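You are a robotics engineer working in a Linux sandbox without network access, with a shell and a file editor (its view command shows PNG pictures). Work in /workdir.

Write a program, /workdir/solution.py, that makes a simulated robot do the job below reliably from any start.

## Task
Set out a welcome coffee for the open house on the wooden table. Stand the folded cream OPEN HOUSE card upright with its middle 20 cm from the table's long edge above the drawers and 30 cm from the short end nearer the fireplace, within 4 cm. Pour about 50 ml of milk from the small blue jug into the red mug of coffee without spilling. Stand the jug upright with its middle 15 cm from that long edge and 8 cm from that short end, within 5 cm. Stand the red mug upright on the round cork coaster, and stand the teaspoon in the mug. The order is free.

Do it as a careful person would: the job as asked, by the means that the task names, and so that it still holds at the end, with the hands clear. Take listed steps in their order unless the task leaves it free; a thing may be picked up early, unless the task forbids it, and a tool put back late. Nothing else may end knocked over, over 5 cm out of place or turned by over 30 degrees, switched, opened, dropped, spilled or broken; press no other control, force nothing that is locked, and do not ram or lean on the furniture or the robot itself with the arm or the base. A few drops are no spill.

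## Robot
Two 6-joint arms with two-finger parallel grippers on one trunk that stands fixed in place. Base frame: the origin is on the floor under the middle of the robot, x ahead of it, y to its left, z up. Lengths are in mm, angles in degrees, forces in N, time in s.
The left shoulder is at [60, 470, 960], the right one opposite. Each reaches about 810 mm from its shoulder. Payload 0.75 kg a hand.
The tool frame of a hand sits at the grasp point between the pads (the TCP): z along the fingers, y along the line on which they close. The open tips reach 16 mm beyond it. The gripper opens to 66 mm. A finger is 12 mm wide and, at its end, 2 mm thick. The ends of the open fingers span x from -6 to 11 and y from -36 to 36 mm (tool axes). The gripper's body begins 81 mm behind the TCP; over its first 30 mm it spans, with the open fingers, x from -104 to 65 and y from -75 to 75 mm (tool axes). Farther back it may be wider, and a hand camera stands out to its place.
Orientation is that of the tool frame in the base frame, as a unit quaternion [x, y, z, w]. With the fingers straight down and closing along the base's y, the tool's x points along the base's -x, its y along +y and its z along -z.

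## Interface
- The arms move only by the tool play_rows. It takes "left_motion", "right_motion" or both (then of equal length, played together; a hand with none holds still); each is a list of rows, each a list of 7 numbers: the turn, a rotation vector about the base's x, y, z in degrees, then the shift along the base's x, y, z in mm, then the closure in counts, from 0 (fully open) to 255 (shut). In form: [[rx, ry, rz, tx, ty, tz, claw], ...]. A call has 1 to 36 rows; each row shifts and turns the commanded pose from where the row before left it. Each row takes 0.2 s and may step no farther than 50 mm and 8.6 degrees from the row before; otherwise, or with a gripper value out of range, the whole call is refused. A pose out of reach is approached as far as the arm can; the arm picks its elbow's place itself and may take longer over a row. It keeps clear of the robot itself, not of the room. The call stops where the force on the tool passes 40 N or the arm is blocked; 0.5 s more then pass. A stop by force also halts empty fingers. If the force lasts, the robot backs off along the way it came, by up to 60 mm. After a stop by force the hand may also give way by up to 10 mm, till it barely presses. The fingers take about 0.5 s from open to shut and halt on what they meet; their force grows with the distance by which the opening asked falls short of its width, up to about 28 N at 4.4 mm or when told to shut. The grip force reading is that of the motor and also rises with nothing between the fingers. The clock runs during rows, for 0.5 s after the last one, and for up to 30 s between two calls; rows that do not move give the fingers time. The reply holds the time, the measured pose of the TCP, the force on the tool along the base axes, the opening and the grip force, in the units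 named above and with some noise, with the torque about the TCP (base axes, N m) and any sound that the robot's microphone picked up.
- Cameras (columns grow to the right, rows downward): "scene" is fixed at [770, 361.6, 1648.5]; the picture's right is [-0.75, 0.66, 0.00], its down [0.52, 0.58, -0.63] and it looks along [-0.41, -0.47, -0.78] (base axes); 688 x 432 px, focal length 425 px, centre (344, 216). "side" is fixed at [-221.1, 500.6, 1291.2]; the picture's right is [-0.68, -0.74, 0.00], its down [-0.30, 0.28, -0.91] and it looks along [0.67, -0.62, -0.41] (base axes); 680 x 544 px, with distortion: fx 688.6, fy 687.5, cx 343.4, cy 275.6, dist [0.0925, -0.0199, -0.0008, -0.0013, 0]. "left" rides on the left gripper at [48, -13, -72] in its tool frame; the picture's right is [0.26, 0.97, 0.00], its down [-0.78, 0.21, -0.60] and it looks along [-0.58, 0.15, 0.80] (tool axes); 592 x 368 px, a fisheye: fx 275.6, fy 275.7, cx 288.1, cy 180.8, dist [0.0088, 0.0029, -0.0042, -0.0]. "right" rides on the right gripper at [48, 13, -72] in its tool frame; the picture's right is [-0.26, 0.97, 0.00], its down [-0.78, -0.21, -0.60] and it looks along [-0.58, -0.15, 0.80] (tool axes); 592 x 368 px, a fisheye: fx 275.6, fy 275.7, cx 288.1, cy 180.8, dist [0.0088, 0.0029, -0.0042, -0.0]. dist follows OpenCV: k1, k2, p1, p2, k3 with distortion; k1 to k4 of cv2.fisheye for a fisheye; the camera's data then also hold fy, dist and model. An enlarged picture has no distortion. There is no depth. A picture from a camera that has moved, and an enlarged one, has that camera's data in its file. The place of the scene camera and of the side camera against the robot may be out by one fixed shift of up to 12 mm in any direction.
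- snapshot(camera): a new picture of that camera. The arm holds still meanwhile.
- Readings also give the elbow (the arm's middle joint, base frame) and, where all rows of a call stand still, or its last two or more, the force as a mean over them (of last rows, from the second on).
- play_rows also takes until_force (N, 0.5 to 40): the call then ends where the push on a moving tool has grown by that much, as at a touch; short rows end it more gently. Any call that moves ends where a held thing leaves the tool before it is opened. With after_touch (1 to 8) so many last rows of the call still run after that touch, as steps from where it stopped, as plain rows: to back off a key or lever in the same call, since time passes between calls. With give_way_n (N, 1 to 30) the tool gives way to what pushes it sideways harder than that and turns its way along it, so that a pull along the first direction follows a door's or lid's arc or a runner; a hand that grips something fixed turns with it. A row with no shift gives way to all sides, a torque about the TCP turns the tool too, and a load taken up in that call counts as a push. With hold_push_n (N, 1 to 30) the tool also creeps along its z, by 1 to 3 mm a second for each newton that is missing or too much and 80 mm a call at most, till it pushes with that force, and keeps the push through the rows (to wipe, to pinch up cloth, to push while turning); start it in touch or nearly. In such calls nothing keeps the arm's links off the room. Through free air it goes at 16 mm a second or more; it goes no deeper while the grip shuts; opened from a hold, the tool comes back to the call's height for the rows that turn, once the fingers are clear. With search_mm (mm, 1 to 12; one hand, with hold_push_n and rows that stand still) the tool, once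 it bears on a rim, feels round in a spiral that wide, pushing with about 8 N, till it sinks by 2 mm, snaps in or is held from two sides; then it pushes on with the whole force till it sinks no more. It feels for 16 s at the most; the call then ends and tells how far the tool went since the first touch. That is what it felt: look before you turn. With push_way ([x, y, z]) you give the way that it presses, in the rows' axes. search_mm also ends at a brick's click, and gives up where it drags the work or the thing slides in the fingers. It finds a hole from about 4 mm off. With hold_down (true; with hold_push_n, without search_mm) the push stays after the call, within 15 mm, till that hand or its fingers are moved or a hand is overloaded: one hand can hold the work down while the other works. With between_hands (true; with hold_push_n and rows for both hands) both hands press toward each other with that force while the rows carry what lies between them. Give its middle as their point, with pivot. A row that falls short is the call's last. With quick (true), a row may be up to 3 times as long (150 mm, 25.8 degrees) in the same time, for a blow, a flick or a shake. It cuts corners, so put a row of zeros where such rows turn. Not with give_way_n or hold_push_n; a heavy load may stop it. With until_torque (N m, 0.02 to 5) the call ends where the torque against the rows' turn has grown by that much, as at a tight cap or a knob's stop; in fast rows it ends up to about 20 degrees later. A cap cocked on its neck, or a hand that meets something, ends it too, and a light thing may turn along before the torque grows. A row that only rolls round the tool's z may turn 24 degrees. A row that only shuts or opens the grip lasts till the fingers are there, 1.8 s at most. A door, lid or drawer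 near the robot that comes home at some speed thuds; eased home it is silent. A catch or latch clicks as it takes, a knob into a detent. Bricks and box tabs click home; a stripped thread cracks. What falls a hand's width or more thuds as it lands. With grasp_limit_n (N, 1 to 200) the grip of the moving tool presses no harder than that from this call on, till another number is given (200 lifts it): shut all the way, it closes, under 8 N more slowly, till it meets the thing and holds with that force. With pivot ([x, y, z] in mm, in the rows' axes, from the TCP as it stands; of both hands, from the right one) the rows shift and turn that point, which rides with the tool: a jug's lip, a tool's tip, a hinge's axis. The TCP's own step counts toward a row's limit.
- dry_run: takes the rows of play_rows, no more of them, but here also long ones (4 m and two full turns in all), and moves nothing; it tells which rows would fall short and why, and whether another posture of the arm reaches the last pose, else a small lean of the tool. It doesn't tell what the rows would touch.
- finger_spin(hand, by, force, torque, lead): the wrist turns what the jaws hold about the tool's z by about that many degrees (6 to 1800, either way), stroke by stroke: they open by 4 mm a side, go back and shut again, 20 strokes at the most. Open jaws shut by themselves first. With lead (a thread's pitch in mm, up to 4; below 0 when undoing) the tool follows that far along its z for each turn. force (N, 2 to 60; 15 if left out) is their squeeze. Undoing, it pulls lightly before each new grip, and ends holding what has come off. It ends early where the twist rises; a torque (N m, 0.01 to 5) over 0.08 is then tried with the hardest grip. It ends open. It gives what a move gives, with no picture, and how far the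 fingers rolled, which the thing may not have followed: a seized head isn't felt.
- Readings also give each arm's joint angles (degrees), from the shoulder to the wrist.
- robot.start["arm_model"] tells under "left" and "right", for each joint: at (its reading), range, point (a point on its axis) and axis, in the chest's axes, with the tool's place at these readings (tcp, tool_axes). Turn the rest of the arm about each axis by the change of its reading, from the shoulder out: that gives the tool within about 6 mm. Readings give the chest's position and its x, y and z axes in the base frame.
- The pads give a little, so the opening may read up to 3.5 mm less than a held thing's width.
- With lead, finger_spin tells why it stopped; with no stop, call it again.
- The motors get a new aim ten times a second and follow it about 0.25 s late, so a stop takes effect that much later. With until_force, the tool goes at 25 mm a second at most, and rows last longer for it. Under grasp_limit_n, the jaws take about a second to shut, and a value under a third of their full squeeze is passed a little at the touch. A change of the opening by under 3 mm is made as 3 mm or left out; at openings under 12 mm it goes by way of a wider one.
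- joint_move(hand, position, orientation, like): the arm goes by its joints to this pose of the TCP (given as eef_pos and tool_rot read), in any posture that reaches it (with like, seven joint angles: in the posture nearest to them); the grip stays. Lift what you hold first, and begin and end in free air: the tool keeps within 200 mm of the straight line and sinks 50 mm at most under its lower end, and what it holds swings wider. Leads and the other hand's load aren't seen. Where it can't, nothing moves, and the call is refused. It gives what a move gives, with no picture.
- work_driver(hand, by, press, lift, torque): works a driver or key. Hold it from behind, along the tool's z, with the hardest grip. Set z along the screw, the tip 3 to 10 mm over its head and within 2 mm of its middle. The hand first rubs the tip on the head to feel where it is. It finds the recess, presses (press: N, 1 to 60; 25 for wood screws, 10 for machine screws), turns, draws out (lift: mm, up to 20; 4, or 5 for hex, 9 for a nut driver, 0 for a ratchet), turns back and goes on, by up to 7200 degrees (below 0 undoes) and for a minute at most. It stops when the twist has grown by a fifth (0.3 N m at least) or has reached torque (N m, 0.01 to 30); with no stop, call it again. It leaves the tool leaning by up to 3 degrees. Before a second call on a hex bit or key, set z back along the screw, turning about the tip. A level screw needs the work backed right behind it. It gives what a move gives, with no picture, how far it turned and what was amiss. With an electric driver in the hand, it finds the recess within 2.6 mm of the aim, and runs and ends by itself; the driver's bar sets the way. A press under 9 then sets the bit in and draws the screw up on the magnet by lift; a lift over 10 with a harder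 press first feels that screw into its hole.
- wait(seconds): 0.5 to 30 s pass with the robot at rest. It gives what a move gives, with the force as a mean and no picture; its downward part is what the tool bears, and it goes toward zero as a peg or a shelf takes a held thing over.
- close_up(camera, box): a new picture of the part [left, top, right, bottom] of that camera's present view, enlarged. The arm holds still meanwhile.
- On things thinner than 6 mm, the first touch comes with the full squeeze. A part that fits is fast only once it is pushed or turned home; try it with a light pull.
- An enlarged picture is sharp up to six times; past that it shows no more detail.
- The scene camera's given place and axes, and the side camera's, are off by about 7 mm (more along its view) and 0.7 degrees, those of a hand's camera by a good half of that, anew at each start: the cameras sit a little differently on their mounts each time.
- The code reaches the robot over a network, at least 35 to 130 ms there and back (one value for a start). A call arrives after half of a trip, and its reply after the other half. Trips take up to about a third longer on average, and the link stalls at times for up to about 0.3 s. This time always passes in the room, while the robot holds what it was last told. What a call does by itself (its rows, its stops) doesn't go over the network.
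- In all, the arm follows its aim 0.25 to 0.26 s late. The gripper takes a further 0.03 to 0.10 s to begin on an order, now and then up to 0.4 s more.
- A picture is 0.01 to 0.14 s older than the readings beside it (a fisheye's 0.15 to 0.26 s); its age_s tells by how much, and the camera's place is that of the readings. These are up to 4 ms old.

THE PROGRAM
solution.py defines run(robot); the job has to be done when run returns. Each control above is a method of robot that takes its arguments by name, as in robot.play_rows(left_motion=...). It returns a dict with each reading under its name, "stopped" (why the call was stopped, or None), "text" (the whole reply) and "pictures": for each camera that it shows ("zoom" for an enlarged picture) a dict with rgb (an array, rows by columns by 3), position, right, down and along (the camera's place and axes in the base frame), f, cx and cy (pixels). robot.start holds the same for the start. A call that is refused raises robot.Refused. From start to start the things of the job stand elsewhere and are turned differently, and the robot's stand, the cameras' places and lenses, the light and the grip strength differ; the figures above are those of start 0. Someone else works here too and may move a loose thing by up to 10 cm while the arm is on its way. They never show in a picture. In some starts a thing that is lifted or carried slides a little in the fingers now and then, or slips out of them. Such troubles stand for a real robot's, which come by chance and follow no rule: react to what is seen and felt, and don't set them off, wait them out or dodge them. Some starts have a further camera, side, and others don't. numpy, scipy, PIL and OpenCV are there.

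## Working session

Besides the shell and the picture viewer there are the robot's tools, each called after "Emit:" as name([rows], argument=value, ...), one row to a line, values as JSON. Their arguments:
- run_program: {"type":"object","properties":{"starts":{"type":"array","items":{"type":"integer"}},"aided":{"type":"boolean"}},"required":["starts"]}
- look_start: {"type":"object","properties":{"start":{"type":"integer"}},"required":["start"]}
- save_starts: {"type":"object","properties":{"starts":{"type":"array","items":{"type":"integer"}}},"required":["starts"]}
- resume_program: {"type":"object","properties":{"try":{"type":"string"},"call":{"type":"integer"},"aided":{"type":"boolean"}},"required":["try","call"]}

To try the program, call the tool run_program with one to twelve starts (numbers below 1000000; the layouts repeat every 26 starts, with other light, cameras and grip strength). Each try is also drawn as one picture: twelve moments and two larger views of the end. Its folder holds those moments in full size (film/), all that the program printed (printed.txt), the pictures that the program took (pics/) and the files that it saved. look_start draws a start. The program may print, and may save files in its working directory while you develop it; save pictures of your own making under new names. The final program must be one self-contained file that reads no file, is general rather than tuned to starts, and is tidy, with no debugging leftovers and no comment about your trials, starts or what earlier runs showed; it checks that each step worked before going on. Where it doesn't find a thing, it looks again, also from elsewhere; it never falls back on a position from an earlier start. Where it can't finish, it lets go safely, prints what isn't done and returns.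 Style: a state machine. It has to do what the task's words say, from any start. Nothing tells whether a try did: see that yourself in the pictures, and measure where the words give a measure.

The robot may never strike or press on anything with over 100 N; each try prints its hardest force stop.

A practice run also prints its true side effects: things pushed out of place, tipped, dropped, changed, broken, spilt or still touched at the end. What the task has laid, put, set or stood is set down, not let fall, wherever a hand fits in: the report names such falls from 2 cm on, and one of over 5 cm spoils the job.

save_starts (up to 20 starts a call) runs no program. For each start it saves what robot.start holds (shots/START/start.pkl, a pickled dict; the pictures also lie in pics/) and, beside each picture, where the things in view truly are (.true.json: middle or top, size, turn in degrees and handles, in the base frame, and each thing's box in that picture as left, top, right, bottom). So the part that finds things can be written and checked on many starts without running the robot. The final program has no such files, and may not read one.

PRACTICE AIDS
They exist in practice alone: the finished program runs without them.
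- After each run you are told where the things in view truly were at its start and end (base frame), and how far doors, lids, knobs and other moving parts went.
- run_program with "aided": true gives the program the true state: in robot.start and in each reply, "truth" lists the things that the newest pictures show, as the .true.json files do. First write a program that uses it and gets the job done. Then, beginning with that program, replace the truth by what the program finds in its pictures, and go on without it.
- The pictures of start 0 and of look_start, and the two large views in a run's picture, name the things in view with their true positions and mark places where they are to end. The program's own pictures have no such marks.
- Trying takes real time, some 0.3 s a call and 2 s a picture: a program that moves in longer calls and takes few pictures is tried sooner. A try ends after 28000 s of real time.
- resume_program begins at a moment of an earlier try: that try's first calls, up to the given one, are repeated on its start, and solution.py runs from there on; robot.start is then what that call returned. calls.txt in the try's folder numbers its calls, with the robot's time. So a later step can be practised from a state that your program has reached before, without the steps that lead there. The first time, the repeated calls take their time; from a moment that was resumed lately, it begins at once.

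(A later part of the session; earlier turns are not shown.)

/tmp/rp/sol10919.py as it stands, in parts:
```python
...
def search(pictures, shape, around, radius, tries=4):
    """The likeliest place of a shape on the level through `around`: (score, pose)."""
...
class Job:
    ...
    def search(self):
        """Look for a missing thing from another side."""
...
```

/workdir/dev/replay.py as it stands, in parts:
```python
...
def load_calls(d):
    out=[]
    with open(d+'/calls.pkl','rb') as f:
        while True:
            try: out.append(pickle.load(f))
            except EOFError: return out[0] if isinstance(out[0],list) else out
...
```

Emit:
run_program(starts=[269,283,284,285,261,263,264,267], aided=false)

```text
start 269: the program ran to its end; ended at 941 s after 779 calls; force stops 0; side effects: none; picture: runs/026_start269/film.png
truly, at the start (base frame, mm): open house sign middle [494.0, -35.0, 788.0], turned -76.0 degrees; milk jug middle [287.0, 182.0, 810.0], turned 41.0 degrees; mug middle [366.0, 86.0, 807.0], turned -164.0 degrees; coaster top [453.0, 198.0, 766.0], turned 45.0 degrees; teaspoon middle [431.0, 304.0, 767.0], turned 135.0 degrees; coaster middle [453.0, 198.0, 763.0], turned 45.0 degrees
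truly, at the end (base frame, mm): open house sign middle [546.0, 116.0, 788.0], turned -74.0 degrees; milk jug middle [349.0, 229.0, 810.0], turned -120.0 degrees; mug middle [463.0, 212.0, 813.0], turned 61.0 degrees; coaster top [453.0, 197.0, 766.0], turned 45.0 degrees; teaspoon middle [455.0, 209.0, 832.0], turned -90.0 degrees; coffee mug top [454.0, 197.0, 773.0], turned 61.0 degrees; sign-in sheet middle [603.0, 377.0, 763.0], its own corners [[428.0, 355.0, 763.0], [581.0, 202.0, 764.0], [779.0, 399.0, 764.0], [626.0, 552.0, 764.0]], 100% lying open
truly, parts that move: clipboard clip turns from -6 (shut) to 28 (open) degrees: -4.5 at the start, -4.5 to -4.5 on the way, -4.5 at the end; left table drawer slides from 0 (shut) to 330 (open) mm: 0 at the start, 0 to 0 on the way, 0 at the end; ink pad lid turns from 0 (shut) to 178 (open) degrees: 178 at the start, 178 to 178 on the way, 178 at the end; red zero key slides from 0 (shut) to 6 (open) mm: -0 at the start, -0 to -0 on the way, -0 at the end; tens wheel turns from -10 (shut) to 334 (open) degrees: -0 at the start, -0 to -0 on the way, -0 at the end; count key slides from 0 (shut) to 6 (open) mm: -0 at the start, -0 to -0 on the way, -0 at the end; ones wheel turns from -10 (shut) to 334 (open) degrees: -0 at the start, -0 to -0 on the way, -0 at the end; left number wheel turns from 0 (shut) to 360 (open) degrees: 0 at the start, 0 to 0 on the way, 0 at the end
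things are not where they were
the jug has slid in the fingers
The coffee is set out (49 ml of milk poured)

start 283: the program ran to its end; ended at 606 s after 512 calls; force stops 0; side effects: none; picture: runs/026_start283/film.png
truly, at the start (base frame, mm): open house sign middle [614.0, 80.0, 788.0], turned 120.0 degrees; host's table top [1004.0, 14.0, 760.0], turned 45.0 degrees; milk jug middle [289.0, 284.0, 810.0], turned -51.0 degrees; mug middle [442.0, 84.0, 807.0], turned -13.0 degrees; coaster top [453.0, 269.0, 766.0], turned 45.0 degrees; teaspoon middle [431.0, 375.0, 767.0], turned 135.0 degrees; coffee mug top [424.0, 88.0, 767.0], turned -13.0 degrees; coaster middle [453.0, 269.0, 763.0], turned 45.0 degrees
truly, at the end (base frame, mm): open house sign middle [546.0, 190.0, 788.0], turned 119.0 degrees; host's table top [1004.0, 14.0, 760.0], turned 45.0 degrees; milk jug middle [352.0, 298.0, 810.0], turned -93.0 degrees; mug middle [465.0, 281.0, 813.0], turned 45.0 degrees; coaster top [453.0, 269.0, 766.0], turned 45.0 degrees; teaspoon middle [464.0, 278.0, 833.0], turned -127.0 degrees; coffee mug top [453.0, 268.0, 773.0], turned 45.0 degrees; sign-in sheet middle [603.0, 448.0, 763.0], its own corners [[428.0, 426.0, 763.0], [581.0, 273.0, 764.0], [778.0, 470.0, 764.0], [626.0, 623.0, 764.0]], 100% lying open; clipboard middle [615.0, 460.0, 769.0], turned 45.0 degrees; coaster middle [453.0, 269.0, 763.0], turned 45.0 degrees
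truly, parts that move: left table drawer slides from 0 (shut) to 330 (open) mm: 0 at the start, 0 to 0 on the way, 0 at the end; clipboard clip turns from -6 (shut) to 28 (open) degrees: -4.5 at the start, -4.5 to -4.5 on the way, -4.5 at the end; red zero key slides from 0 (shut) to 6 (open) mm: -0 at the start, -0 to -0 on the way, -0 at the end; ink pad lid turns from 0 (shut) to 178 (open) degrees: 178 at the start, 178 to 178 on the way, 178 at the end; count key slides from 0 (shut) to 6 (open) mm: -0 at the start, -0 to -0 on the way, -0 at the end; tens wheel turns from -10 (shut) to 334 (open) degrees: -0 at the start, -0 to -0 on the way, -0 at the end; ones wheel turns from -10 (shut) to 334 (open) degrees: -0 at the start, -0 to -0 on the way, -0 at the end; key box lid turns from 0 (shut) to 110 (open) degrees: -0 at the start, -0 to -0 on the way, -0 at the end
The coffee is set out (49 ml of milk poured)

start 284: the program ran to its end; ended at 730 s after 613 calls; force stops 0; side effects: none; picture: runs/026_start284/film.png
truly, at the start (base frame, mm): open house sign middle [461.0, 15.0, 788.0], turned 57.0 degrees; milk jug middle [310.0, 197.0, 810.0], turned 45.0 degrees; mug middle [383.0, 112.0, 807.0], turned 135.0 degrees; coaster top [453.0, 198.0, 766.0], turned 45.0 degrees; teaspoon middle [431.0, 304.0, 767.0], turned 135.0 degrees; coffee mug top [396.0, 99.0, 767.0], turned 135.0 degrees; coaster middle [453.0, 198.0, 763.0], turned 45.0 degrees; sign-in sheet middle [603.0, 377.0, 763.0], its own corners [[428.0, 355.0, 763.0], [581.0, 202.0, 764.0], [779.0, 399.0, 764.0], [626.0, 552.0, 764.0]], 100% lying open; clipboard middle [615.0, 389.0, 769.0], turned 45.0 degrees; clipboard clip middle [705.0, 478.0,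 775.0], turned to -4.5 degrees (shut -6.0, open 28.0)
truly, at the end (base frame, mm): open house sign middle [545.0, 120.0, 788.0], turned 76.0 degrees; milk jug middle [347.0, 233.0, 810.0], turned -135.0 degrees; mug middle [457.0, 215.0, 813.0], turned 74.0 degrees; coaster top [452.0, 198.0, 766.0], turned 45.0 degrees; teaspoon middle [445.0, 189.0, 830.0], turned 82.0 degrees; coffee mug top [452.0, 198.0, 773.0], turned 74.0 degrees
truly, parts that move: clipboard clip turns from -6 (shut) to 28 (open) degrees: -4.5 at the start, -4.5 to -4.5 on the way, -4.5 at the end; left table drawer slides from 0 (shut) to 330 (open) mm: 0 at the start, 0 to 0 on the way, 0 at the end; ink pad lid turns from 0 (shut) to 178 (open) degrees: 178 at the start, 178 to 178 on the way, 178 at the end; red zero key slides from 0 (shut) to 6 (open) mm: -0 at the start, -0 to -0 on the way, -0 at the end; count key slides from 0 (shut) to 6 (open) mm: -0 at the start, -0 to -0 on the way, -0 at the end; tens wheel turns from -10 (shut) to 334 (open) degrees: -0 at the start, -0 to -0 on the way, -0 at the end; ones wheel turns from -10 (shut) to 334 (open) degrees: -0 at the start, -0 to -0 on the way, -0 at the end
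approach: the left arm was stopped: stopped in row 3 (left hand): the held thing left the tool; the commanded pose is now the measured one
The coffee is set out (50 ml of milk poured)

start 285: the program ran to its end; ended at 635 s after 502 calls; force stops 0; side effects: none; picture: runs/026_start285/film.png
truly, at the start (base frame, mm): open house sign middle [441.0, 32.0, 788.0], turned -133.0 degrees; milk jug middle [257.0, 207.0, 810.0], turned 45.0 degrees; mug middle [383.0, 112.0, 807.0], turned 135.0 degrees; coaster top [453.0, 198.0, 766.0], turned 45.0 degrees; teaspoon middle [431.0, 304.0, 767.0], turned 135.0 degrees; coffee mug top [396.0, 99.0, 767.0], turned 135.0 degrees; coaster middle [453.0, 198.0, 763.0], turned 45.0 degrees
truly, at the end (base frame, mm): open house sign middle [546.0, 110.0, 788.0], turned 179.0 degrees; milk jug middle [351.0, 228.0, 810.0], turned -106.0 degrees; mug middle [463.0, 212.0, 813.0], turned 60.0 degrees; coaster top [453.0, 198.0, 766.0], turned 45.0 degrees; teaspoon middle [442.0, 204.0, 832.0], turned -31.0 degrees; coffee mug top [454.0, 197.0, 773.0], turned 60.0 degrees; sign-in sheet middle [603.0, 377.0, 763.0], its own corners [[428.0, 355.0, 763.0], [581.0, 202.0, 764.0], [778.0, 399.0, 764.0], [626.0, 552.0, 764.0]], 100% lying open; clipboard middle [615.0, 389.0, 769.0], turned 45.0 degrees
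truly, parts that move: clipboard clip turns from -6 (shut) to 28 (open) degrees: -4.5 at the start, -4.5 to -4.5 on the way, -4.5 at the end; left table drawer slides from 0 (shut) to 330 (open) mm: 0 at the start, 0 to 0 on the way, 0 at the end; ink pad lid turns from 0 (shut) to 178 (open) degrees: 178 at the start, 178 to 178 on the way, 178 at the end; red zero key slides from 0 (shut) to 6 (open) mm: -0 at the start, -0 to -0 on the way, -0 at the end; count key slides from 0 (shut) to 6 (open) mm: -0 at the start, -0 to -0 on the way, -0 at the end; left number wheel turns from 0 (shut) to 360 (open) degrees: 0 at the start, 0 to 0 on the way, 0 at the end
The coffee is set out (50 ml of milk poured)

start 261: the program ran to its end; ended at 676 s after 542 calls; force stops 0; side effects: none; picture: runs/026_start261/film.png
truly, at the start (base frame, mm): open house sign middle [521.0, -9.0, 788.0], turned -14.0 degrees; milk jug middle [257.0, 185.0, 810.0], turned 131.0 degrees; mug middle [388.0, 71.0, 807.0], turned 53.0 degrees; coaster top [453.0, 198.0, 766.0], turned 45.0 degrees; teaspoon middle [431.0, 304.0, 767.0], turned 135.0 degrees; coffee mug top [378.0, 57.0, 767.0], turned 53.0 degrees; coaster middle [453.0, 198.0, 763.0], turned 45.0 degrees; sign-in sheet middle [603.0, 377.0, 763.0], its own corners [[428.0, 355.0, 763.0], [581.0, 202.0, 764.0], [778.0, 399.0, 764.0], [626.0, 552.0, 764.0]], 100% lying open; clipboard middle [615.0, 389.0, 769.0], turned 45.0 degrees
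truly, at the end (base frame, mm): open house sign middle [547.0, 118.0, 788.0], turned 14.0 degrees; milk jug middle [350.0, 232.0, 810.0], turned -120.0 degrees; mug middle [463.0, 212.0, 813.0], turned 59.0 degrees; coaster top [453.0, 198.0, 766.0], turned 45.0 degrees; teaspoon middle [466.0, 204.0, 832.0], turned -149.0 degrees; coffee mug top [453.0, 197.0, 773.0], turned 59.0 degrees
truly, parts that move: clipboard clip turns from -6 (shut) to 28 (open) degrees: -4.5 at the start, -4.5 to -4.5 on the way, -4.5 at the end; red zero key slides from 0 (shut) to 6 (open) mm: -0 at the start, -0 to -0 on the way, -0 at the end; left table drawer slides from 0 (shut) to 330 (open) mm: 0 at the start, 0 to 0 on the way, 0 at the end; count key slides from 0 (shut) to 6 (open) mm: -0 at the start, -0 to -0 on the way, -0 at the end; tens wheel turns from -10 (shut) to 334 (open) degrees: -0 at the start, -0 to -0 on the way, -0 at the end; ones wheel turns from -10 (shut) to 334 (open) degrees: -0 at the start, -0 to -0 on the way, -0 at the end; ink pad lid turns from 0 (shut) to 178 (open) degrees: 178 at the start, 178 to 178 on the way, 178 at the end; left number wheel turns from 0 (shut) to 360 (open) degrees: 0 at the start, 0 to 0 on the way, 0 at the end
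The coffee is set out (56 ml of milk poured)

start 263: the program ran to its end; ended at 602 s after 513 calls; force stops 0; side effects: none; picture: runs/026_start263/film.png
truly, at the start (base frame, mm): open house sign middle [478.0, -54.0, 788.0], turned 140.0 degrees; milk jug middle [269.0, 179.0, 810.0], turned -141.0 degrees; mug middle [380.0, 108.0, 807.0], turned -48.0 degrees; coaster top [453.0, 198.0, 766.0], turned 45.0 degrees; teaspoon middle [431.0, 304.0, 767.0], turned 135.0 degrees; coffee mug top [368.0, 121.0, 767.0], turned -48.0 degrees; coaster middle [453.0, 198.0, 763.0], turned 45.0 degrees
truly, at the end (base frame, mm): open house sign middle [547.0, 115.0, 788.0], turned 120.0 degrees; milk jug middle [352.0, 230.0, 810.0], turned -120.0 degrees; mug middle [471.0, 202.0, 813.0], turned 15.0 degrees; coaster top [453.0, 197.0, 766.0], turned 45.0 degrees; teaspoon middle [466.0, 197.0, 832.0], turned 177.0 degrees; coffee mug top [454.0, 198.0, 773.0], turned 15.0 degrees
truly, parts that move: left table drawer slides from 0 (shut) to 330 (open) mm: 0 at the start, 0 to 0 on the way, 0 at the end; clipboard clip turns from -6 (shut) to 28 (open) degrees: -4.5 at the start, -4.5 to -4.5 on the way, -4.5 at the end; ink pad lid turns from 0 (shut) to 178 (open) degrees: 178 at the start, 178 to 178 on the way, 178 at the end; red zero key slides from 0 (shut) to 6 (open) mm: -0 at the start, -0 to -0 on the way, -0 at the end; count key slides from 0 (shut) to 6 (open) mm: -0 at the start, -0 to -0 on the way, -0 at the end; ones wheel turns from -10 (shut) to 334 (open) degrees: -0 at the start, -0 to -0 on the way, -0 at the end; left number wheel turns from 0 (shut) to 360 (open) degrees: 0 at the start, 0 to 0 on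 the way, 0 at the end; tens wheel turns from -10 (shut) to 334 (open) degrees: -0 at the start, -0 to -0 on the way, -0 at the end
The coffee is set out (49 ml of milk poured)

start 264: the program ran to its end; ended at 650 s after 542 calls; force stops 0; side effects: none; picture: runs/026_start264/film.png
truly, at the start (base frame, mm): open house sign middle [551.0, -50.0, 788.0], turned 2.0 degrees; milk jug middle [267.0, 143.0, 810.0], turned 59.0 degrees; mug middle [355.0, 35.0, 807.0], turned 49.0 degrees; coaster top [453.0, 127.0, 766.0], turned 45.0 degrees; teaspoon middle [431.0, 233.0, 767.0], turned 135.0 degrees; coaster middle [453.0, 127.0, 763.0], turned 45.0 degrees; sign-in sheet middle [603.0, 307.0, 763.0], its own corners [[428.0, 285.0, 763.0], [581.0, 132.0, 764.0], [778.0, 329.0, 764.0], [626.0, 482.0, 764.0]], 100% lying open
truly, at the end (base frame, mm): open house sign middle [545.0, 38.0, 788.0], turned 30.0 degrees; milk jug middle [347.0, 165.0, 810.0], turned -135.0 degrees; mug middle [466.0, 140.0, 813.0], turned 45.0 degrees; coaster top [453.0, 127.0, 766.0], turned 45.0 degrees; teaspoon middle [467.0, 124.0, 832.0], turned -168.0 degrees; coffee mug top [454.0, 127.0, 773.0], turned 45.0 degrees
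truly, parts that move: clipboard clip turns from -6 (shut) to 28 (open) degrees: -4.5 at the start, -4.5 to -4.5 on the way, -4.5 at the end; ink pad lid turns from 0 (shut) to 178 (open) degrees: 178 at the start, 178 to 178 on the way, 178 at the end; red zero key slides from 0 (shut) to 6 (open) mm: -0 at the start, -0 to -0 on the way, -0 at the end; tens wheel turns from -10 (shut) to 334 (open) degrees: -0 at the start, -0 to -0 on the way, -0 at the end; count key slides from 0 (shut) to 6 (open) mm: -0 at the start, -0 to -0 on the way, -0 at the end; left table drawer slides from 0 (shut) to 330 (open) mm: 0 at the start, 0 to 0 on the way, 0 at the end; left number wheel turns from 0 (shut) to 360 (open) degrees: 0 at the start, 0 to 0 on the way, 0 at the end; middle number wheel turns from 0 (shut) to 360 (open) degrees: 0 at the start, 0 to 0 on the way, 0 at the end
carry: the left arm was stopped: stopped in row 6 (left hand): the held thing left the tool; the commanded pose is now the measured one
The coffee is set out (51 ml of milk poured)

start 267: the program ran to its end; ended at 581 s after 490 calls; force stops 0; side effects: none; picture: runs/026_start267/film.png
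truly, at the start (base frame, mm): open house sign middle [383.0, -368.0, 788.0], turned 159.0 degrees; milk jug middle [313.0, -42.0, 810.0], turned -3.0 degrees; mug middle [314.0, -205.0, 807.0], turned -102.0 degrees; coaster top [460.0, -180.0, 766.0], turned 0.0 degrees; teaspoon middle [520.0, -90.0, 767.0], turned 90.0 degrees; coffee mug top [318.0, -187.0, 767.0], turned -102.0 degrees; coaster middle [460.0, -180.0, 763.0], turned 0.0 degrees
truly, at the end (base frame, mm): open house sign middle [471.0, -303.0, 788.0], turned 164.0 degrees; milk jug middle [413.0, -77.0, 810.0], turned 150.0 degrees; mug middle [456.0, -198.0, 813.0], turned -105.0 degrees; coaster top [460.0, -180.0, 766.0], turned 0.0 degrees; teaspoon middle [462.0, -193.0, 831.0], turned 99.0 degrees; coffee mug top [460.0, -181.0, 773.0], turned -105.0 degrees; red zero key middle [569.0, -559.0, 783.0], slid to -0.0 (shut 0.0, open 6.0); count key middle [569.0, -592.0, 783.0], slid to -0.0 (shut 0.0, open 6.0); tens wheel middle [611.0, -572.0, 792.0], turned to -0.0 degrees (shut -10.0, open 334.0); ones wheel middle [611.0, -587.0, 792.0], turned to -0.0 degrees (shut -10.0, open 334.0); visitor counter middle [592.0, -580.0, 785.0], turned 0.0 degrees; left number wheel middle [579.0, -681.0, 790.0], turned to 0.0 degrees (shut 0.0, open 360.0); middle number wheel middle [579.0, -700.0, 790.0], turned to 0.0 degrees (shut 0.0, open 360.0); right number wheel middle [579.0, -719.0, 790.0], turned to 0.0 degrees (shut 0.0, open 360.0); pen middle [630.0, -495.0, 765.0], turned 4.0 degrees; visitor card middle [600.0, -390.0, 760.0], its own corners [[562.0, -327.0, 760.0], [562.0, -454.0, 760.0], [638.0, -454.0, 760.0], [638.0, -327.0, 760.0]], 100% lying open
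truly, parts that move: red zero key slides from 0 (shut) to 6 (open) mm: -0 at the start, -0 to -0 on the way, -0 at the end; count key slides from 0 (shut) to 6 (open) mm: -0 at the start, -0 to -0 on the way, -0 at the end; ones wheel turns from -10 (shut) to 334 (open) degrees: -0 at the start, -0 to -0 on the way, -0 at the end; left number wheel turns from 0 (shut) to 360 (open) degrees: 0 at the start, 0 to 0 on the way, 0 at the end; middle number wheel turns from 0 (shut) to 360 (open) degrees: 0 at the start, 0 to 0 on the way, 0 at the end; right number wheel turns from 0 (shut) to 360 (open) degrees: 0 at the start, 0 to 0 on the way, 0 at the end; tens wheel turns from -10 (shut) to 334 (open) degrees: -0 at the start, -0 to -0 on the way, -0 at the end; clipboard clip turns from -6 (shut) to 28 (open) degrees: -4.5 at the start, -4.5 to -4.5 on the way, -4.5 at the end
The coffee is set out (51 ml of milk poured)
```

```bash
cd /workdir; for s in 269 284 264; do echo "=== $s"; grep -E "TROUBLE|errand|put_down|seek |REPLY|END|tips (9|[1-9][0-9])" runs/026_start$s/log.txt | sed 's/ hand \(\[[^]]*\] *\)*/ /; s/  */ /g' | cut -c1-190; done; for d in 026_start261 024_start281; do echo == $d; grep level runs/$d/log.txt | cut -c1-120; done
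```

```text
=== 269
[ 8 11] seek mug True 0.65 -> 0.71 [ -0. -0. 120. 0. 0. -0.] lean 0.0 z -0.0
[ 70 101] errand spoon left aim lean 20 at [101.9 0. 15.6] leeway 22 move 4 0 s
[124 202] errand card left aim lean 40 at [ 7.8 0. 48.3] leeway 16 move 7 0 s
[132 209] seek card True -0.06 -> 1.15 [ -0. -0.1 9.9 60. -68. -0.1] lean 0.0 z 0.0
[142 221] errand mug left aim lean 0 at [-33.6 -15.7 90. ] leeway 31 move 5 21 s
[204 315] errand mug left aside_aim lean 0 at [-26.2 26.3 90. ] leeway 42 move 483 18 s
[271 402] errand card right aside_aim lean 41 at [-12.7 1.3 44.1] leeway 13 move 87 15 s
[351 502] errand card left aim lean 28 at [ 4.7 0. 49.6] leeway 25 move 7 0 s
[419 572] errand mug left aim lean 0 at [-21.3 30.4 90. ] leeway 40 move 4 1 s
[490 646] errand jug left aim lean 0 at [ 19.6 -20.6 90. ] leeway 46 move 24 2 s
[531 689] obs lr HELD jug slid [-7.4 -0.5 -1.2 -1.7 10.5 16.6] lean 4.7 low 1.2 w 3.9 tips 12.3 
[531 689] == put_down jug cpu 154
[538 695] obs lr HELD jug slid [-0.1 0.5 0.2 0.9 0.1 0.4] lean 0.4 low -0.3 w 3.9 tips 12.6 
[549 714] errand jug left aim lean 0 at [ 19.6 -20.6 90. ] leeway 45 move 24 2 s
[779 940] END poured 49.3 card[199.1 300.8] coaster[192. 178.4] jug[158.2 77.6] mug[191.9 179.2] spoon[188.5 182.5]
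=== 284
[ 8 10] seek mug True 0.98 -> 1.04 [ -0. -0. 168. 0. 0. 0.1] lean 0.0 z 0.0
[ 70 107] seek mug True 0.96 -> 1.02 [ -0. -0. 178.5 0. 0. 0.1] lean 0.0 z -0.0
[ 74 107] errand spoon left aim lean 20 at [101.9 0. 15.6] leeway 22 move 4 0 s
[138 214] errand mug left aside_aim lean 0 at [-9.6 35.9 90. ] leeway 35 move 394 16 s
[173 265] seek mug True 0.85 -> 0.93 [-1. -1.7 0. 1. -0.6 -0. ] lean 2.3 z 19.0
[183 275] seek mug True 0.97 -> 1.04 [ 0. 0. 0. -0. -0. -2.] lean 0.2 z 18.5
[200 292] seek mug True 0.99 -> 1.04 [ 0. 0. 0. -0. -0. -2.] lean 0.1 z -1.2
[210 299] seek mug True 1.14 -> 1.19 [ 0. -0. 161.5 0. -0. -0.1] lean 0.0 z -0.0
[215 305] errand card left aim lean 30 at [ 4.7 2.2 49.4] leeway 12 move 6 0 s
[284 377] errand mug left aim lean 0 at [-33.6 -15.7 90. ] leeway 46 move 5 2 s
[303 404] REPLY play_rows stopped in row 3 (left hand): the held thing left the tool; the commanded pose is now the measured one [] 
[303 404] TROUBLE the left arm was stopped: stopped in row 3 (left hand): the held thing left the tool; the commanded pose is now the measured one
[312 416] errand mug left aim lean 0 at [-33.6 -15.7 90. ] leeway 46 move 5 2 s
[380 493] errand jug left aim lean 10 at [20.3 19.9 90.3] leeway 30 move 22 2 s
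[455 587] seek card False 1.33 -> 1.33 [0. 0. 0. 0. 0. 0.] lean 0.2 z 0.4
[469 599] seek card False 1.42 -> 1.42 [0. 0. 0. 0. 0. 0.] lean 0.2 z 0.4
[483 611] seek card False 1.39 -> 1.39 [0. 0. 0. 0. 0. 0.] lean 0.2 z 0.4
[613 730] END poured 50.3 card[200.6 300.1] coaster[190. 179.3] jug[158.5 80.5] mug[189.5 179.2] spoon[185.8 182. ]
=== 264
[ 66 96] errand spoon left aim lean 10 at [99.1 0. 16.1] leeway 21 move 66 0 s
[107 175] REPLY play_rows stopped in row 6 (left hand): the held thing left the tool; the commanded pose is now the measured one [] 
[107 175] TROUBLE the left arm was stopped: stopped in row 6 (left hand): the held thing left the tool; the commanded pose is now the measured one
[117 185] errand spoon left aim lean 10 at [99.1 0. 16.1] leeway 18 move 66 0 s
[172 245] obs l HELD spoon slid [ 2. 2.1 -1.3 -1.9 -1.8 2.8] lean 62.1 low 3.4 w 8.4 tips 12.5 
[181 256] errand mug left aim lean 0 at [21.3 30.4 90. ] leeway 31 move 3 7 s
[252 345] errand card right aim lean 50 at [-10.2 0. 46.7] leeway 17 move 98 0 s
[334 432] errand jug left aim lean 0 at [ 19.6 -20.6 90. ] leeway 47 move 23 2 s
[542 650] END poured 51.1 card[191.9 306.3] coaster[189.3 178.9] jug[159.7 77.3] mug[190.2 179.6] spoon[186.9 176.4]
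== 026_start261
[339   464]   level 61.25 in 35.0..80.0 61.8:0.59 61.2:0.62 82.0:0.17 tilt 0.0
[415   550]   level 61.14 in 59.7..148.1 61.5:0.39 61.0:0.45 81.2:0.16 tilt 40.0
[427   560]   level 61.19 in 59.6..77.2 61.2:0.36 61.0:0.44 81.2:0.16 tilt 45.0
[439   570]   level 61.21 in 59.7..77.3 61.2:0.35 61.0:0.46 81.5:0.16 tilt 50.0
[452   581]   level 61.13 in 59.7..77.3 61.5:0.35 61.0:0.48 81.5:0.16 tilt 55.0
[464   590]   level 63.38 in 59.6..77.2 63.5:0.48 63.2:0.68 81.8:0.15 tilt 60.0
[476   600]   level 67.64 in 61.9..79.5 67.8:0.57 67.2:0.69 81.8:0.15 tilt 65.0
[488   610]   level 75.05 in 66.1..83.7 75.2:0.64 75.0:0.76 75.2:0.24 tilt 70.0
[501   627]   level 75.48 in 73.6..81.1 75.8:0.94 75.2:0.74 76.0:0.36 tilt 0.0
== 024_start281
[287   402]   level 61.09 in 35.0..80.0 61.8:0.69 60.8:0.99 84.2:0.05 tilt 0.0
[356   487]   level 61.12 in 59.6..147.9 61.8:0.48 60.8:0.13 80.2:0.05 tilt 40.0
[368   496]   level 61.24 in 59.6..77.2 61.8:0.42 30.0:0.00 85.8:0.05 tilt 45.0
[380   505]   level 61.26 in 59.7..77.3 61.5:0.43 30.0:0.00 85.2:0.05 tilt 50.0
[392   514]   level 61.26 in 59.8..77.4 61.5:0.44 30.0:0.00 80.8:0.05 tilt 55.0
[404   523]   level 64.15 in 59.8..77.4 63.8:0.48 76.5:0.01 77.5:0.05 tilt 60.0
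[416   532]   level 69.15 in 62.7..80.3 69.2:0.52 68.5:0.08 69.0:0.45 tilt 65.0
[431   545]   level 74.97 in 67.6..82.9 75.2:0.44 74.5:0.21 75.0:0.58 tilt 68.8
[445   562]   level 75.15 in 73.5..81.0 75.2:0.95 75.2:0.80 74.8:0.70 tilt 0.0
```

```bash
cd /workdir; for d in runs/026_*; do echo -n "$d: "; python - "$d" <<'E'
import re,sys
mx={}
for l in open(sys.argv[1]+'/log.txt'):
    m=re.search(r'HELD (\w+).* tips (\S+)',l)
    if m: mx[m.group(1)]=max(mx.get(m.group(1),0),float(m.group(2)))
print(mx)
E
done; cat runs/026_start284/printed.txt
```

```text
runs/026_start261: {'spoon': 1.7, 'mug': 1.7, 'card': 1.1, 'jug': 2.1}
runs/026_start263: {'spoon': 2.0, 'card': 1.1, 'mug': 1.0, 'jug': 1.3}
runs/026_start264: {'spoon': 12.5, 'mug': 1.5, 'card': 2.7, 'jug': 2.3}
runs/026_start267: {'spoon': 3.3, 'card': 3.2, 'mug': 2.1, 'jug': 2.0}
runs/026_start269: {'spoon': 2.1, 'mug': 2.1, 'card': 2.6, 'jug': 12.6}
runs/026_start283: {'spoon': 4.9, 'card': 3.3, 'mug': 1.1, 'jug': 2.1}
runs/026_start284: {'spoon': 4.0, 'mug': 1.0, 'card': 2.9, 'jug': 0.9}
runs/026_start285: {'spoon': 1.5, 'mug': 1.4, 'card': 3.4, 'jug': 1.5}
approach: the left arm was stopped: stopped in row 3 (left hand): the held thing left the tool; the commanded pose is now the measured one
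The coffee is set out (50 ml of milk poured)
```

```bash
cd /workdir; awk '{n=substr($0,2)+0; if(n>=282&&n<=345)print}' runs/026_start284/log.txt | sed 's/  */ /g' | cut -c1-200; cd dev; python - <<'E'
from replay import *
np.set_printoptions(precision=1,suppress=True,linewidth=200)
c=load_calls('/workdir/runs/026_start284')
for k in range(290,308):
    ctl,a,r=c[k]
    if 'left_eef_pos' in r and ctl in('play_rows','wait','joint_move'): print(k,ctl,np.array(r['left_eef_pos']),np.array(r['left_ft_force']),r['left_width'],r['left_finger_force'],np.array(a.get('left_motion',[[0]*7])).sum(0))
E
cd ..; ls runs/026_start284/v3[0-2]* runs/026_start284/v29*
```

```text
[284 377] fit car+:1.0/1.0,1.0/1.0 coa+:1.9/1.9 jug+:1.6/2.0,1.9/2.0 mug+:1.4/2.0,1.8/2.0,1.0/1.0
[284 377] obs hand 
[284 377] == choose cpu 93
[284 377] errand mug left aim hand lean 0 at [-33.6 -15.7 90. ] leeway 46 move 5 2 s
[284 377] == approach mug cpu 95
[285 381] fingers (26,) -> 26.0
[290 389] fit car+:1.5/1.5,1.0/1.0 coa+:2.5/2.5 jug+:1.9/2.3,1.9/2.0 mug+:2.0/2.9,2.5/2.8,1.2/1.6
[290 389] obs l hand [ 0.1 -0.1 0.3 0.8 0.2 0.2] 
[296 397] go 6 calls, off [-0.2 0. 0. -0.8 0.3 0.1] lead [ 0.6 -1.5 -0.6 -1.1]
[300 398] fit car+:1.0/1.1,1.0/1.0 coa+:2.4/2.4 jug+:2.0/2.4,1.9/2.0 mug+:2.0/2.6,1.8/2.1,1.4/1.7
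[300 398] obs l hand [-0. -0.1 0.3 0.6 0.4 -0.7] 
[303 404] REPLY play_rows stopped in row 3 (left hand): the held thing left the tool; the commanded pose is now the measured one [] 
[303 404] TROUBLE the left arm was stopped: stopped in row 3 (left hand): the held thing left the tool; the commanded pose is now the measured one
[303 404] == recover mug cpu 96
[303 404] == withdraw mug cpu 96
[305 407] go 2 calls, off [ 0.2 0.4 -0.1 -1. -1. -2.8] lead [ 1.6 -1.9 -0.2 -1.1]
[309 408] fit car+:1.4/1.4,1.0/1.0 coa+:2.4/2.5 jug+:1.9/2.3,1.9/2.0 mug+:1.9/2.6,2.3/2.6,1.1/1.3
[309 408] obs l hand [ 0.1 -0. 0.3 0.9 0.3 -0.8] 
[309 408] == inspect mug cpu 97
[312 416] fit car+:1.0/1.0,1.0/1.0 coa+:1.8/1.9 jug+:1.6/2.0,1.9/2.0 mug+:1.4/2.0,1.8/2.0,1.0/1.0
[312 416] obs hand 
[312 416] == choose cpu 97
[312 416] errand mug left aim hand lean 0 at [-33.6 -15.7 90. ] leeway 46 move 5 2 s
[312 416] == approach mug cpu 99
[313 420] fingers (26,) -> 24.2
[318 428] fit car+:1.5/1.5,1.0/1.0 coa+:2.4/2.5 jug+:2.0/2.3,1.9/2.0 mug+:2.1/2.8,2.3/2.5,1.3/1.6
[318 428] obs l hand [ 0.2 0. 0.2 0.4 -0.4 -0.4] 
[323 434] go 5 calls, off [-0.1 -0.2 0.1 0.2 -0. 0.7] lead [-0.4 -2.1 0.2 -0.7]
[327 436] fit car+:1.2/1.2,1.0/1.0 coa+:2.4/2.4 jug+:2.0/2.4,1.9/2.0 mug+:2.1/2.6,1.7/2.1,1.4/1.7
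[327 436] obs l hand [ 0.1 -0.1 0.3 0.5 0.3 -0.9] 
[329 439] go 2 calls, off [-0.2 -0.1 -0.1 0.5 0.5 -0.2] lead [-0.2 -2.1 0.1 -0.7]
[333 440] fit car+:1.0/1.1,1.0/1.0 coa+:1.7/1.7 jug+:1.9/2.4,1.9/2.0 mug+:1.9/2.4,1.4/1.8,1.4/1.8
[333 440] obs l hand [ 0. -0.1 0.2 0.5 0.4 -0.9] 
[333 440] == grasp mug cpu 101
[334 442] fingers (0, 200) -> 5.0
[334 442] == lift mug cpu 101
[337 447] go 3 calls, off [ 0. -0. -0.2 -0.3 -0.6 0.5] lead [-0.2 -2.8 0.1 -0.9]
[341 448] fit car+:1.4/1.4,1.0/1.0 coa+:2.3/2.4 jug+:1.6/2.0,1.9/2.0 mug+:1.9/2.3,1.2/1.7,1.5/1.7
[341 448] obs l hand [ 0.2 -0.1 0.1 0.9 0.5 -0.7] HELD mug slid [-0.2 0.2 0. 0.4 -0. 0.7] lean 1.5 low 19.5 w 5.0 tips 0.5 
[341 448] == carry mug cpu 102
[345 455] go 4 calls, off [ 0. 0. -0.1 -0.6 -0.2 0.1] lead [-0.7 -3.2 -0.1 -0.8]
291 play_rows [396.  262.6 878.7] [ 3.8 -1.   6.7] 26.0 0.1 [   0.5    0.5   -0.    -1.8   -0.   -40.1 1085. ]
292 wait [395.8 262.8 878.4] [ 2.7 -0.8  6.2] 26.0 0.1 [0 0 0 0 0 0 0]
293 play_rows [394.9 264.9 874.7] [-0.9  1.   4.5] 26.0 0.0 [  0.5   0.3  -0.1  -0.7   1.4  -3.2 465. ]
294 play_rows [396.8 262.6 876.4] [-12.6   8.5  -0.6] 26.0 0.1 [ -0.9  -0.7   0.2   4.9  -4.5   4.8 465. ]
295 play_rows [396.5 262.3 881.9] [13.3 -7.9 -3.8] 26.0 0.1 [ -1.   -1.6  -0.   -1.7   1.1  14.3 465. ]
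296 play_rows [394.2 263.4 875.2] [ 1.8 -1.8  5.7] 26.0 0.0 [  1.4   2.2  -0.   -3.2   2.  -19.7 465. ]
297 play_rows [394.4 263.7 875. ] [ 4.2 -2.4  2.1] 26.0 0.0 [ -0.4  -0.5   0.    1.5  -0.6   4.9 310. ]
301 play_rows [396.7 263.4 857.5] [-3.   4.3 21.8] 27.6 7.8 [   0.6    0.6   -0.    -0.9    0.7  -31.  1240. ]
302 wait [396.7 263.5 857.4] [-1.7  4.  21.1] 27.6 8.7 [0 0 0 0 0 0 0]
303 play_rows [395.2 263.4 842.9] [-5.   4.4 -0.7] 24.2 0.1 [  0.1   0.5   0.1  -2.1  -0.6  -8.1 465. ]
304 joint_move [395.9 262.9 841.9] [-5.8  5.4  4. ] 24.2 0.2 [0 0 0 0 0 0 0]
305 play_rows [394.1 262.1 899.8] [-1.3  0.5 -8.8] 24.2 0.1 [  -0.7   -1.    -0.2   -0.    -1.9   72.8 1705. ]
306 play_rows [394.6 261.9 900.5] [-4.   2.8 -4.2] 24.2 0.2 [  0.4   0.5   0.1  -0.5   1.2  -4.9 310. ]
runs/026_start284/v290.jpg
runs/026_start284/v300.jpg
runs/026_start284/v309.jpg
runs/026_start284/v312.jpg
runs/026_start284/v318.jpg
runs/026_start284/v327.jpg
```

```bash
cd /workdir; python - <<'E'
import cv2,numpy as np
ims=[cv2.imread('runs/026_start284/v%03d.jpg'%n) for n in (290,300,327)]
w=max(i.shape[1] for i in ims)
cv2.imwrite('m1.png',np.vstack([np.pad(i[:480],((0,0),(0,w-i.shape[1]),(0,0))) for i in ims]))
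E
grep -n "dipped" runs/026_start284/log.txt
```

```text
66:[135   209]   dipped turn 7 slope 31 [77.7  0.  23.7] False
```

View /workdir/m1.png

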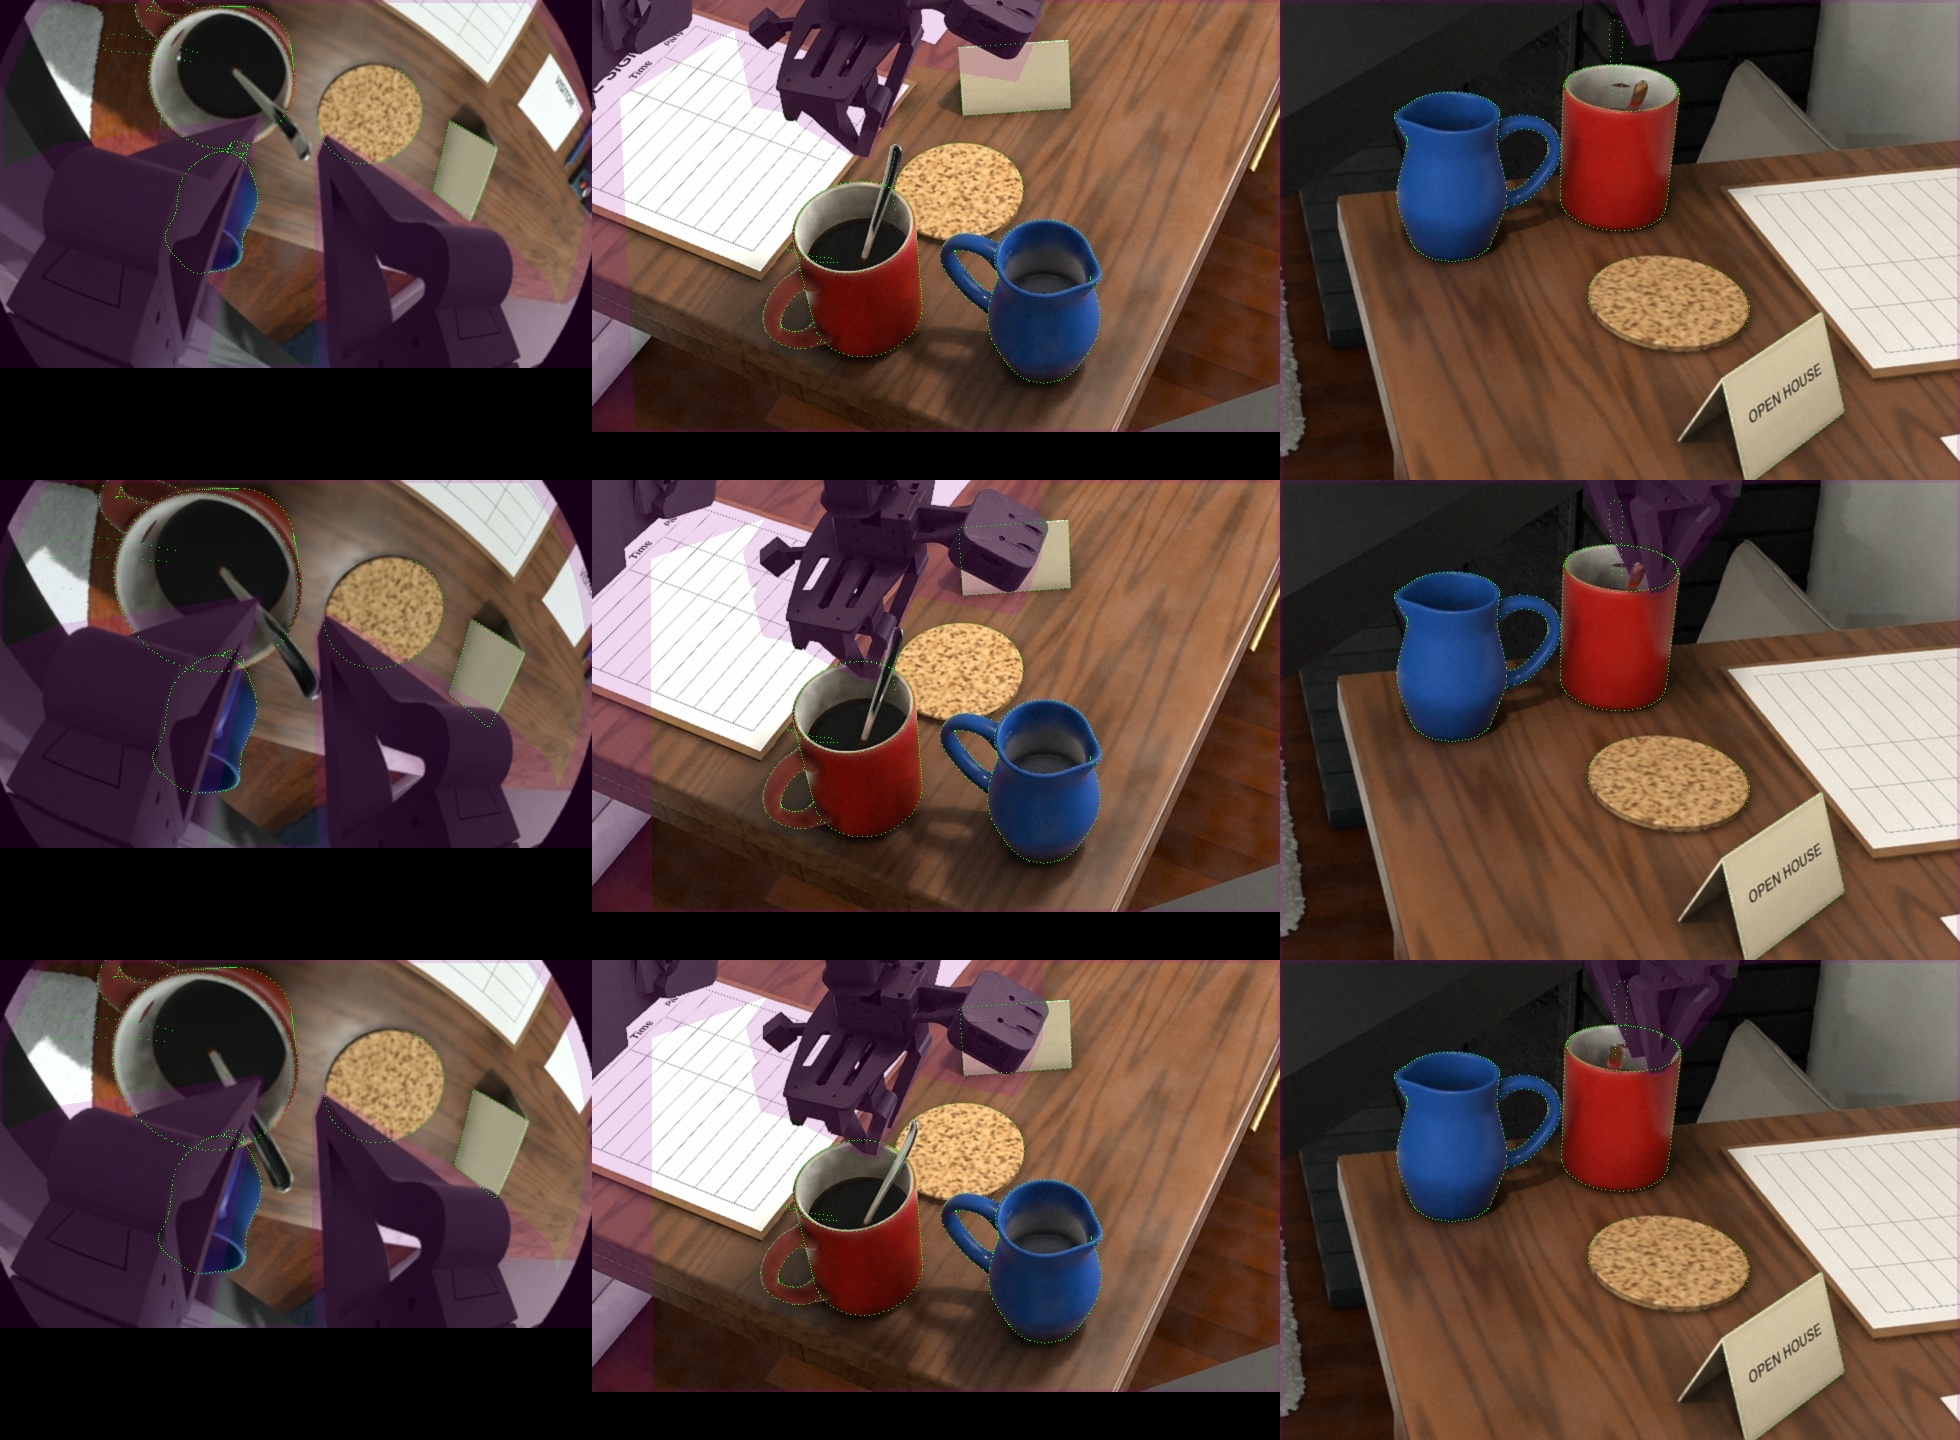

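```bash
cd /workdir; awk '{n=substr($0,2)+0; if(n<=76)print}' runs/026_start284/log.txt | grep -E "fit|seek" | sed 's/  */ /g' | cut -c1-200; ls runs/026_start284/v0[0-7]*; python - <<'E'
import cv2,numpy as np,glob
fs=sorted(glob.glob('runs/026_start284/v0[0-7]*.jpg'))
ims=[cv2.imread(f) for f in fs]
a=np.hstack([i[:368,:592] for i in ims[1:4]]); b=np.hstack([i[:368,:592] for i in ims[5:8]]); c=ims[-1][:480]
w=max(x.shape[1] for x in (a,b,c))
cv2.imwrite('m1.png',np.vstack([np.pad(i,((0,0),(0,w-i.shape[1]),(0,0))) for i in (a,b,c)]))
E
```

```text
[ 6 10] fit car+:0.7/0.7,0.9/1.0 coa+:1.9/2.0 jug+:1.5/1.8,1.7/1.8 mug!:1.5/1.9,2.0/2.0,0.5/1.6
[ 8 10] seek mug True 0.98 -> 1.04 [ -0. -0. 168. 0. 0. 0.1] lean 0.0 z 0.0
[ 10 10] fit car+:0.7/0.7,0.9/1.0 coa+:1.9/2.0 jug+:1.4/1.8,1.7/1.8 mug+:1.5/1.9,2.0/2.0,0.9/2.0
[ 21 35] fit car+:0.9/1.0,0.9/1.0 coa+:2.2/2.2 jug+:2.3/2.8,2.5/2.8 mug+:2.0/2.5,2.2/2.2,0.9/2.0
[ 26 42] fit car+:1.3/1.4,0.9/1.0 coa+:2.8/2.9 jug+:1.8/2.1,1.7/1.8 mug+:2.0/2.8,2.8/2.9,0.9/3.0
[ 31 50] fit car+:1.0/1.0,0.9/1.0 coa+:2.8/3.0 jug+:1.6/1.9,1.9/2.2 mug+:2.0/2.7,2.5/2.5,0.9/2.0
[ 36 58] fit car+:1.0/1.0,0.9/1.0 coa+:2.9/3.0 jug+:1.8/2.3,2.5/2.8 mug+:2.2/2.9,2.9/2.9,0.9/2.3
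[ 48 82] fit car+:0.7/0.7,1.9/2.0 coa+:2.4/2.5 jug+:1.7/2.0,2.3/2.6 mug+:2.2/2.9,3.0/3.0,1.0/3.0
[ 53 89] fit car+:1.7/1.7,0.9/1.0 coa+:2.4/2.5 jug+:1.9/2.3,2.2/2.3 mug+:2.1/2.9,2.6/3.0,1.0/3.0
[ 58 94] fit car+:1.6/1.7,0.9/1.0 coa+:2.0/2.5 jug+:2.4/2.8,2.4/2.6 mug+:2.1/2.9,2.7/3.0,1.0/3.0
[ 63 102] fit car+:1.4/1.7,1.6/2.0 coa+:2.9/3.0 jug+:2.3/2.8,2.7/2.8 mug+:2.2/2.9,3.0/3.0,1.0/3.0
[ 68 107] fit car+:0.7/0.7,0.9/1.0 coa+:1.9/2.0 jug+:1.5/1.8,1.7/1.8 mug!:1.5/1.9,2.0/2.0,0.1/0.7 spo+:1.8/2.0,2.0/2.0
[ 70 107] seek mug True 0.96 -> 1.02 [ -0. -0. 178.5 0. 0. 0.1] lean 0.0 z -0.0
[ 72 107] fit car+:0.7/0.7,0.9/1.0 coa+:1.9/2.0 jug+:1.5/1.8,1.7/1.8 mug+:1.5/1.9,2.0/2.0,0.9/2.0 spo+:1.9/2.0,1.9/2.0
runs/026_start284/v010.jpg
runs/026_start284/v021.jpg
runs/026_start284/v026.jpg
runs/026_start284/v031.jpg
runs/026_start284/v036.jpg
runs/026_start284/v048.jpg
runs/026_start284/v053.jpg
runs/026_start284/v058.jpg
runs/026_start284/v063.jpg
runs/026_start284/v072.jpg
```

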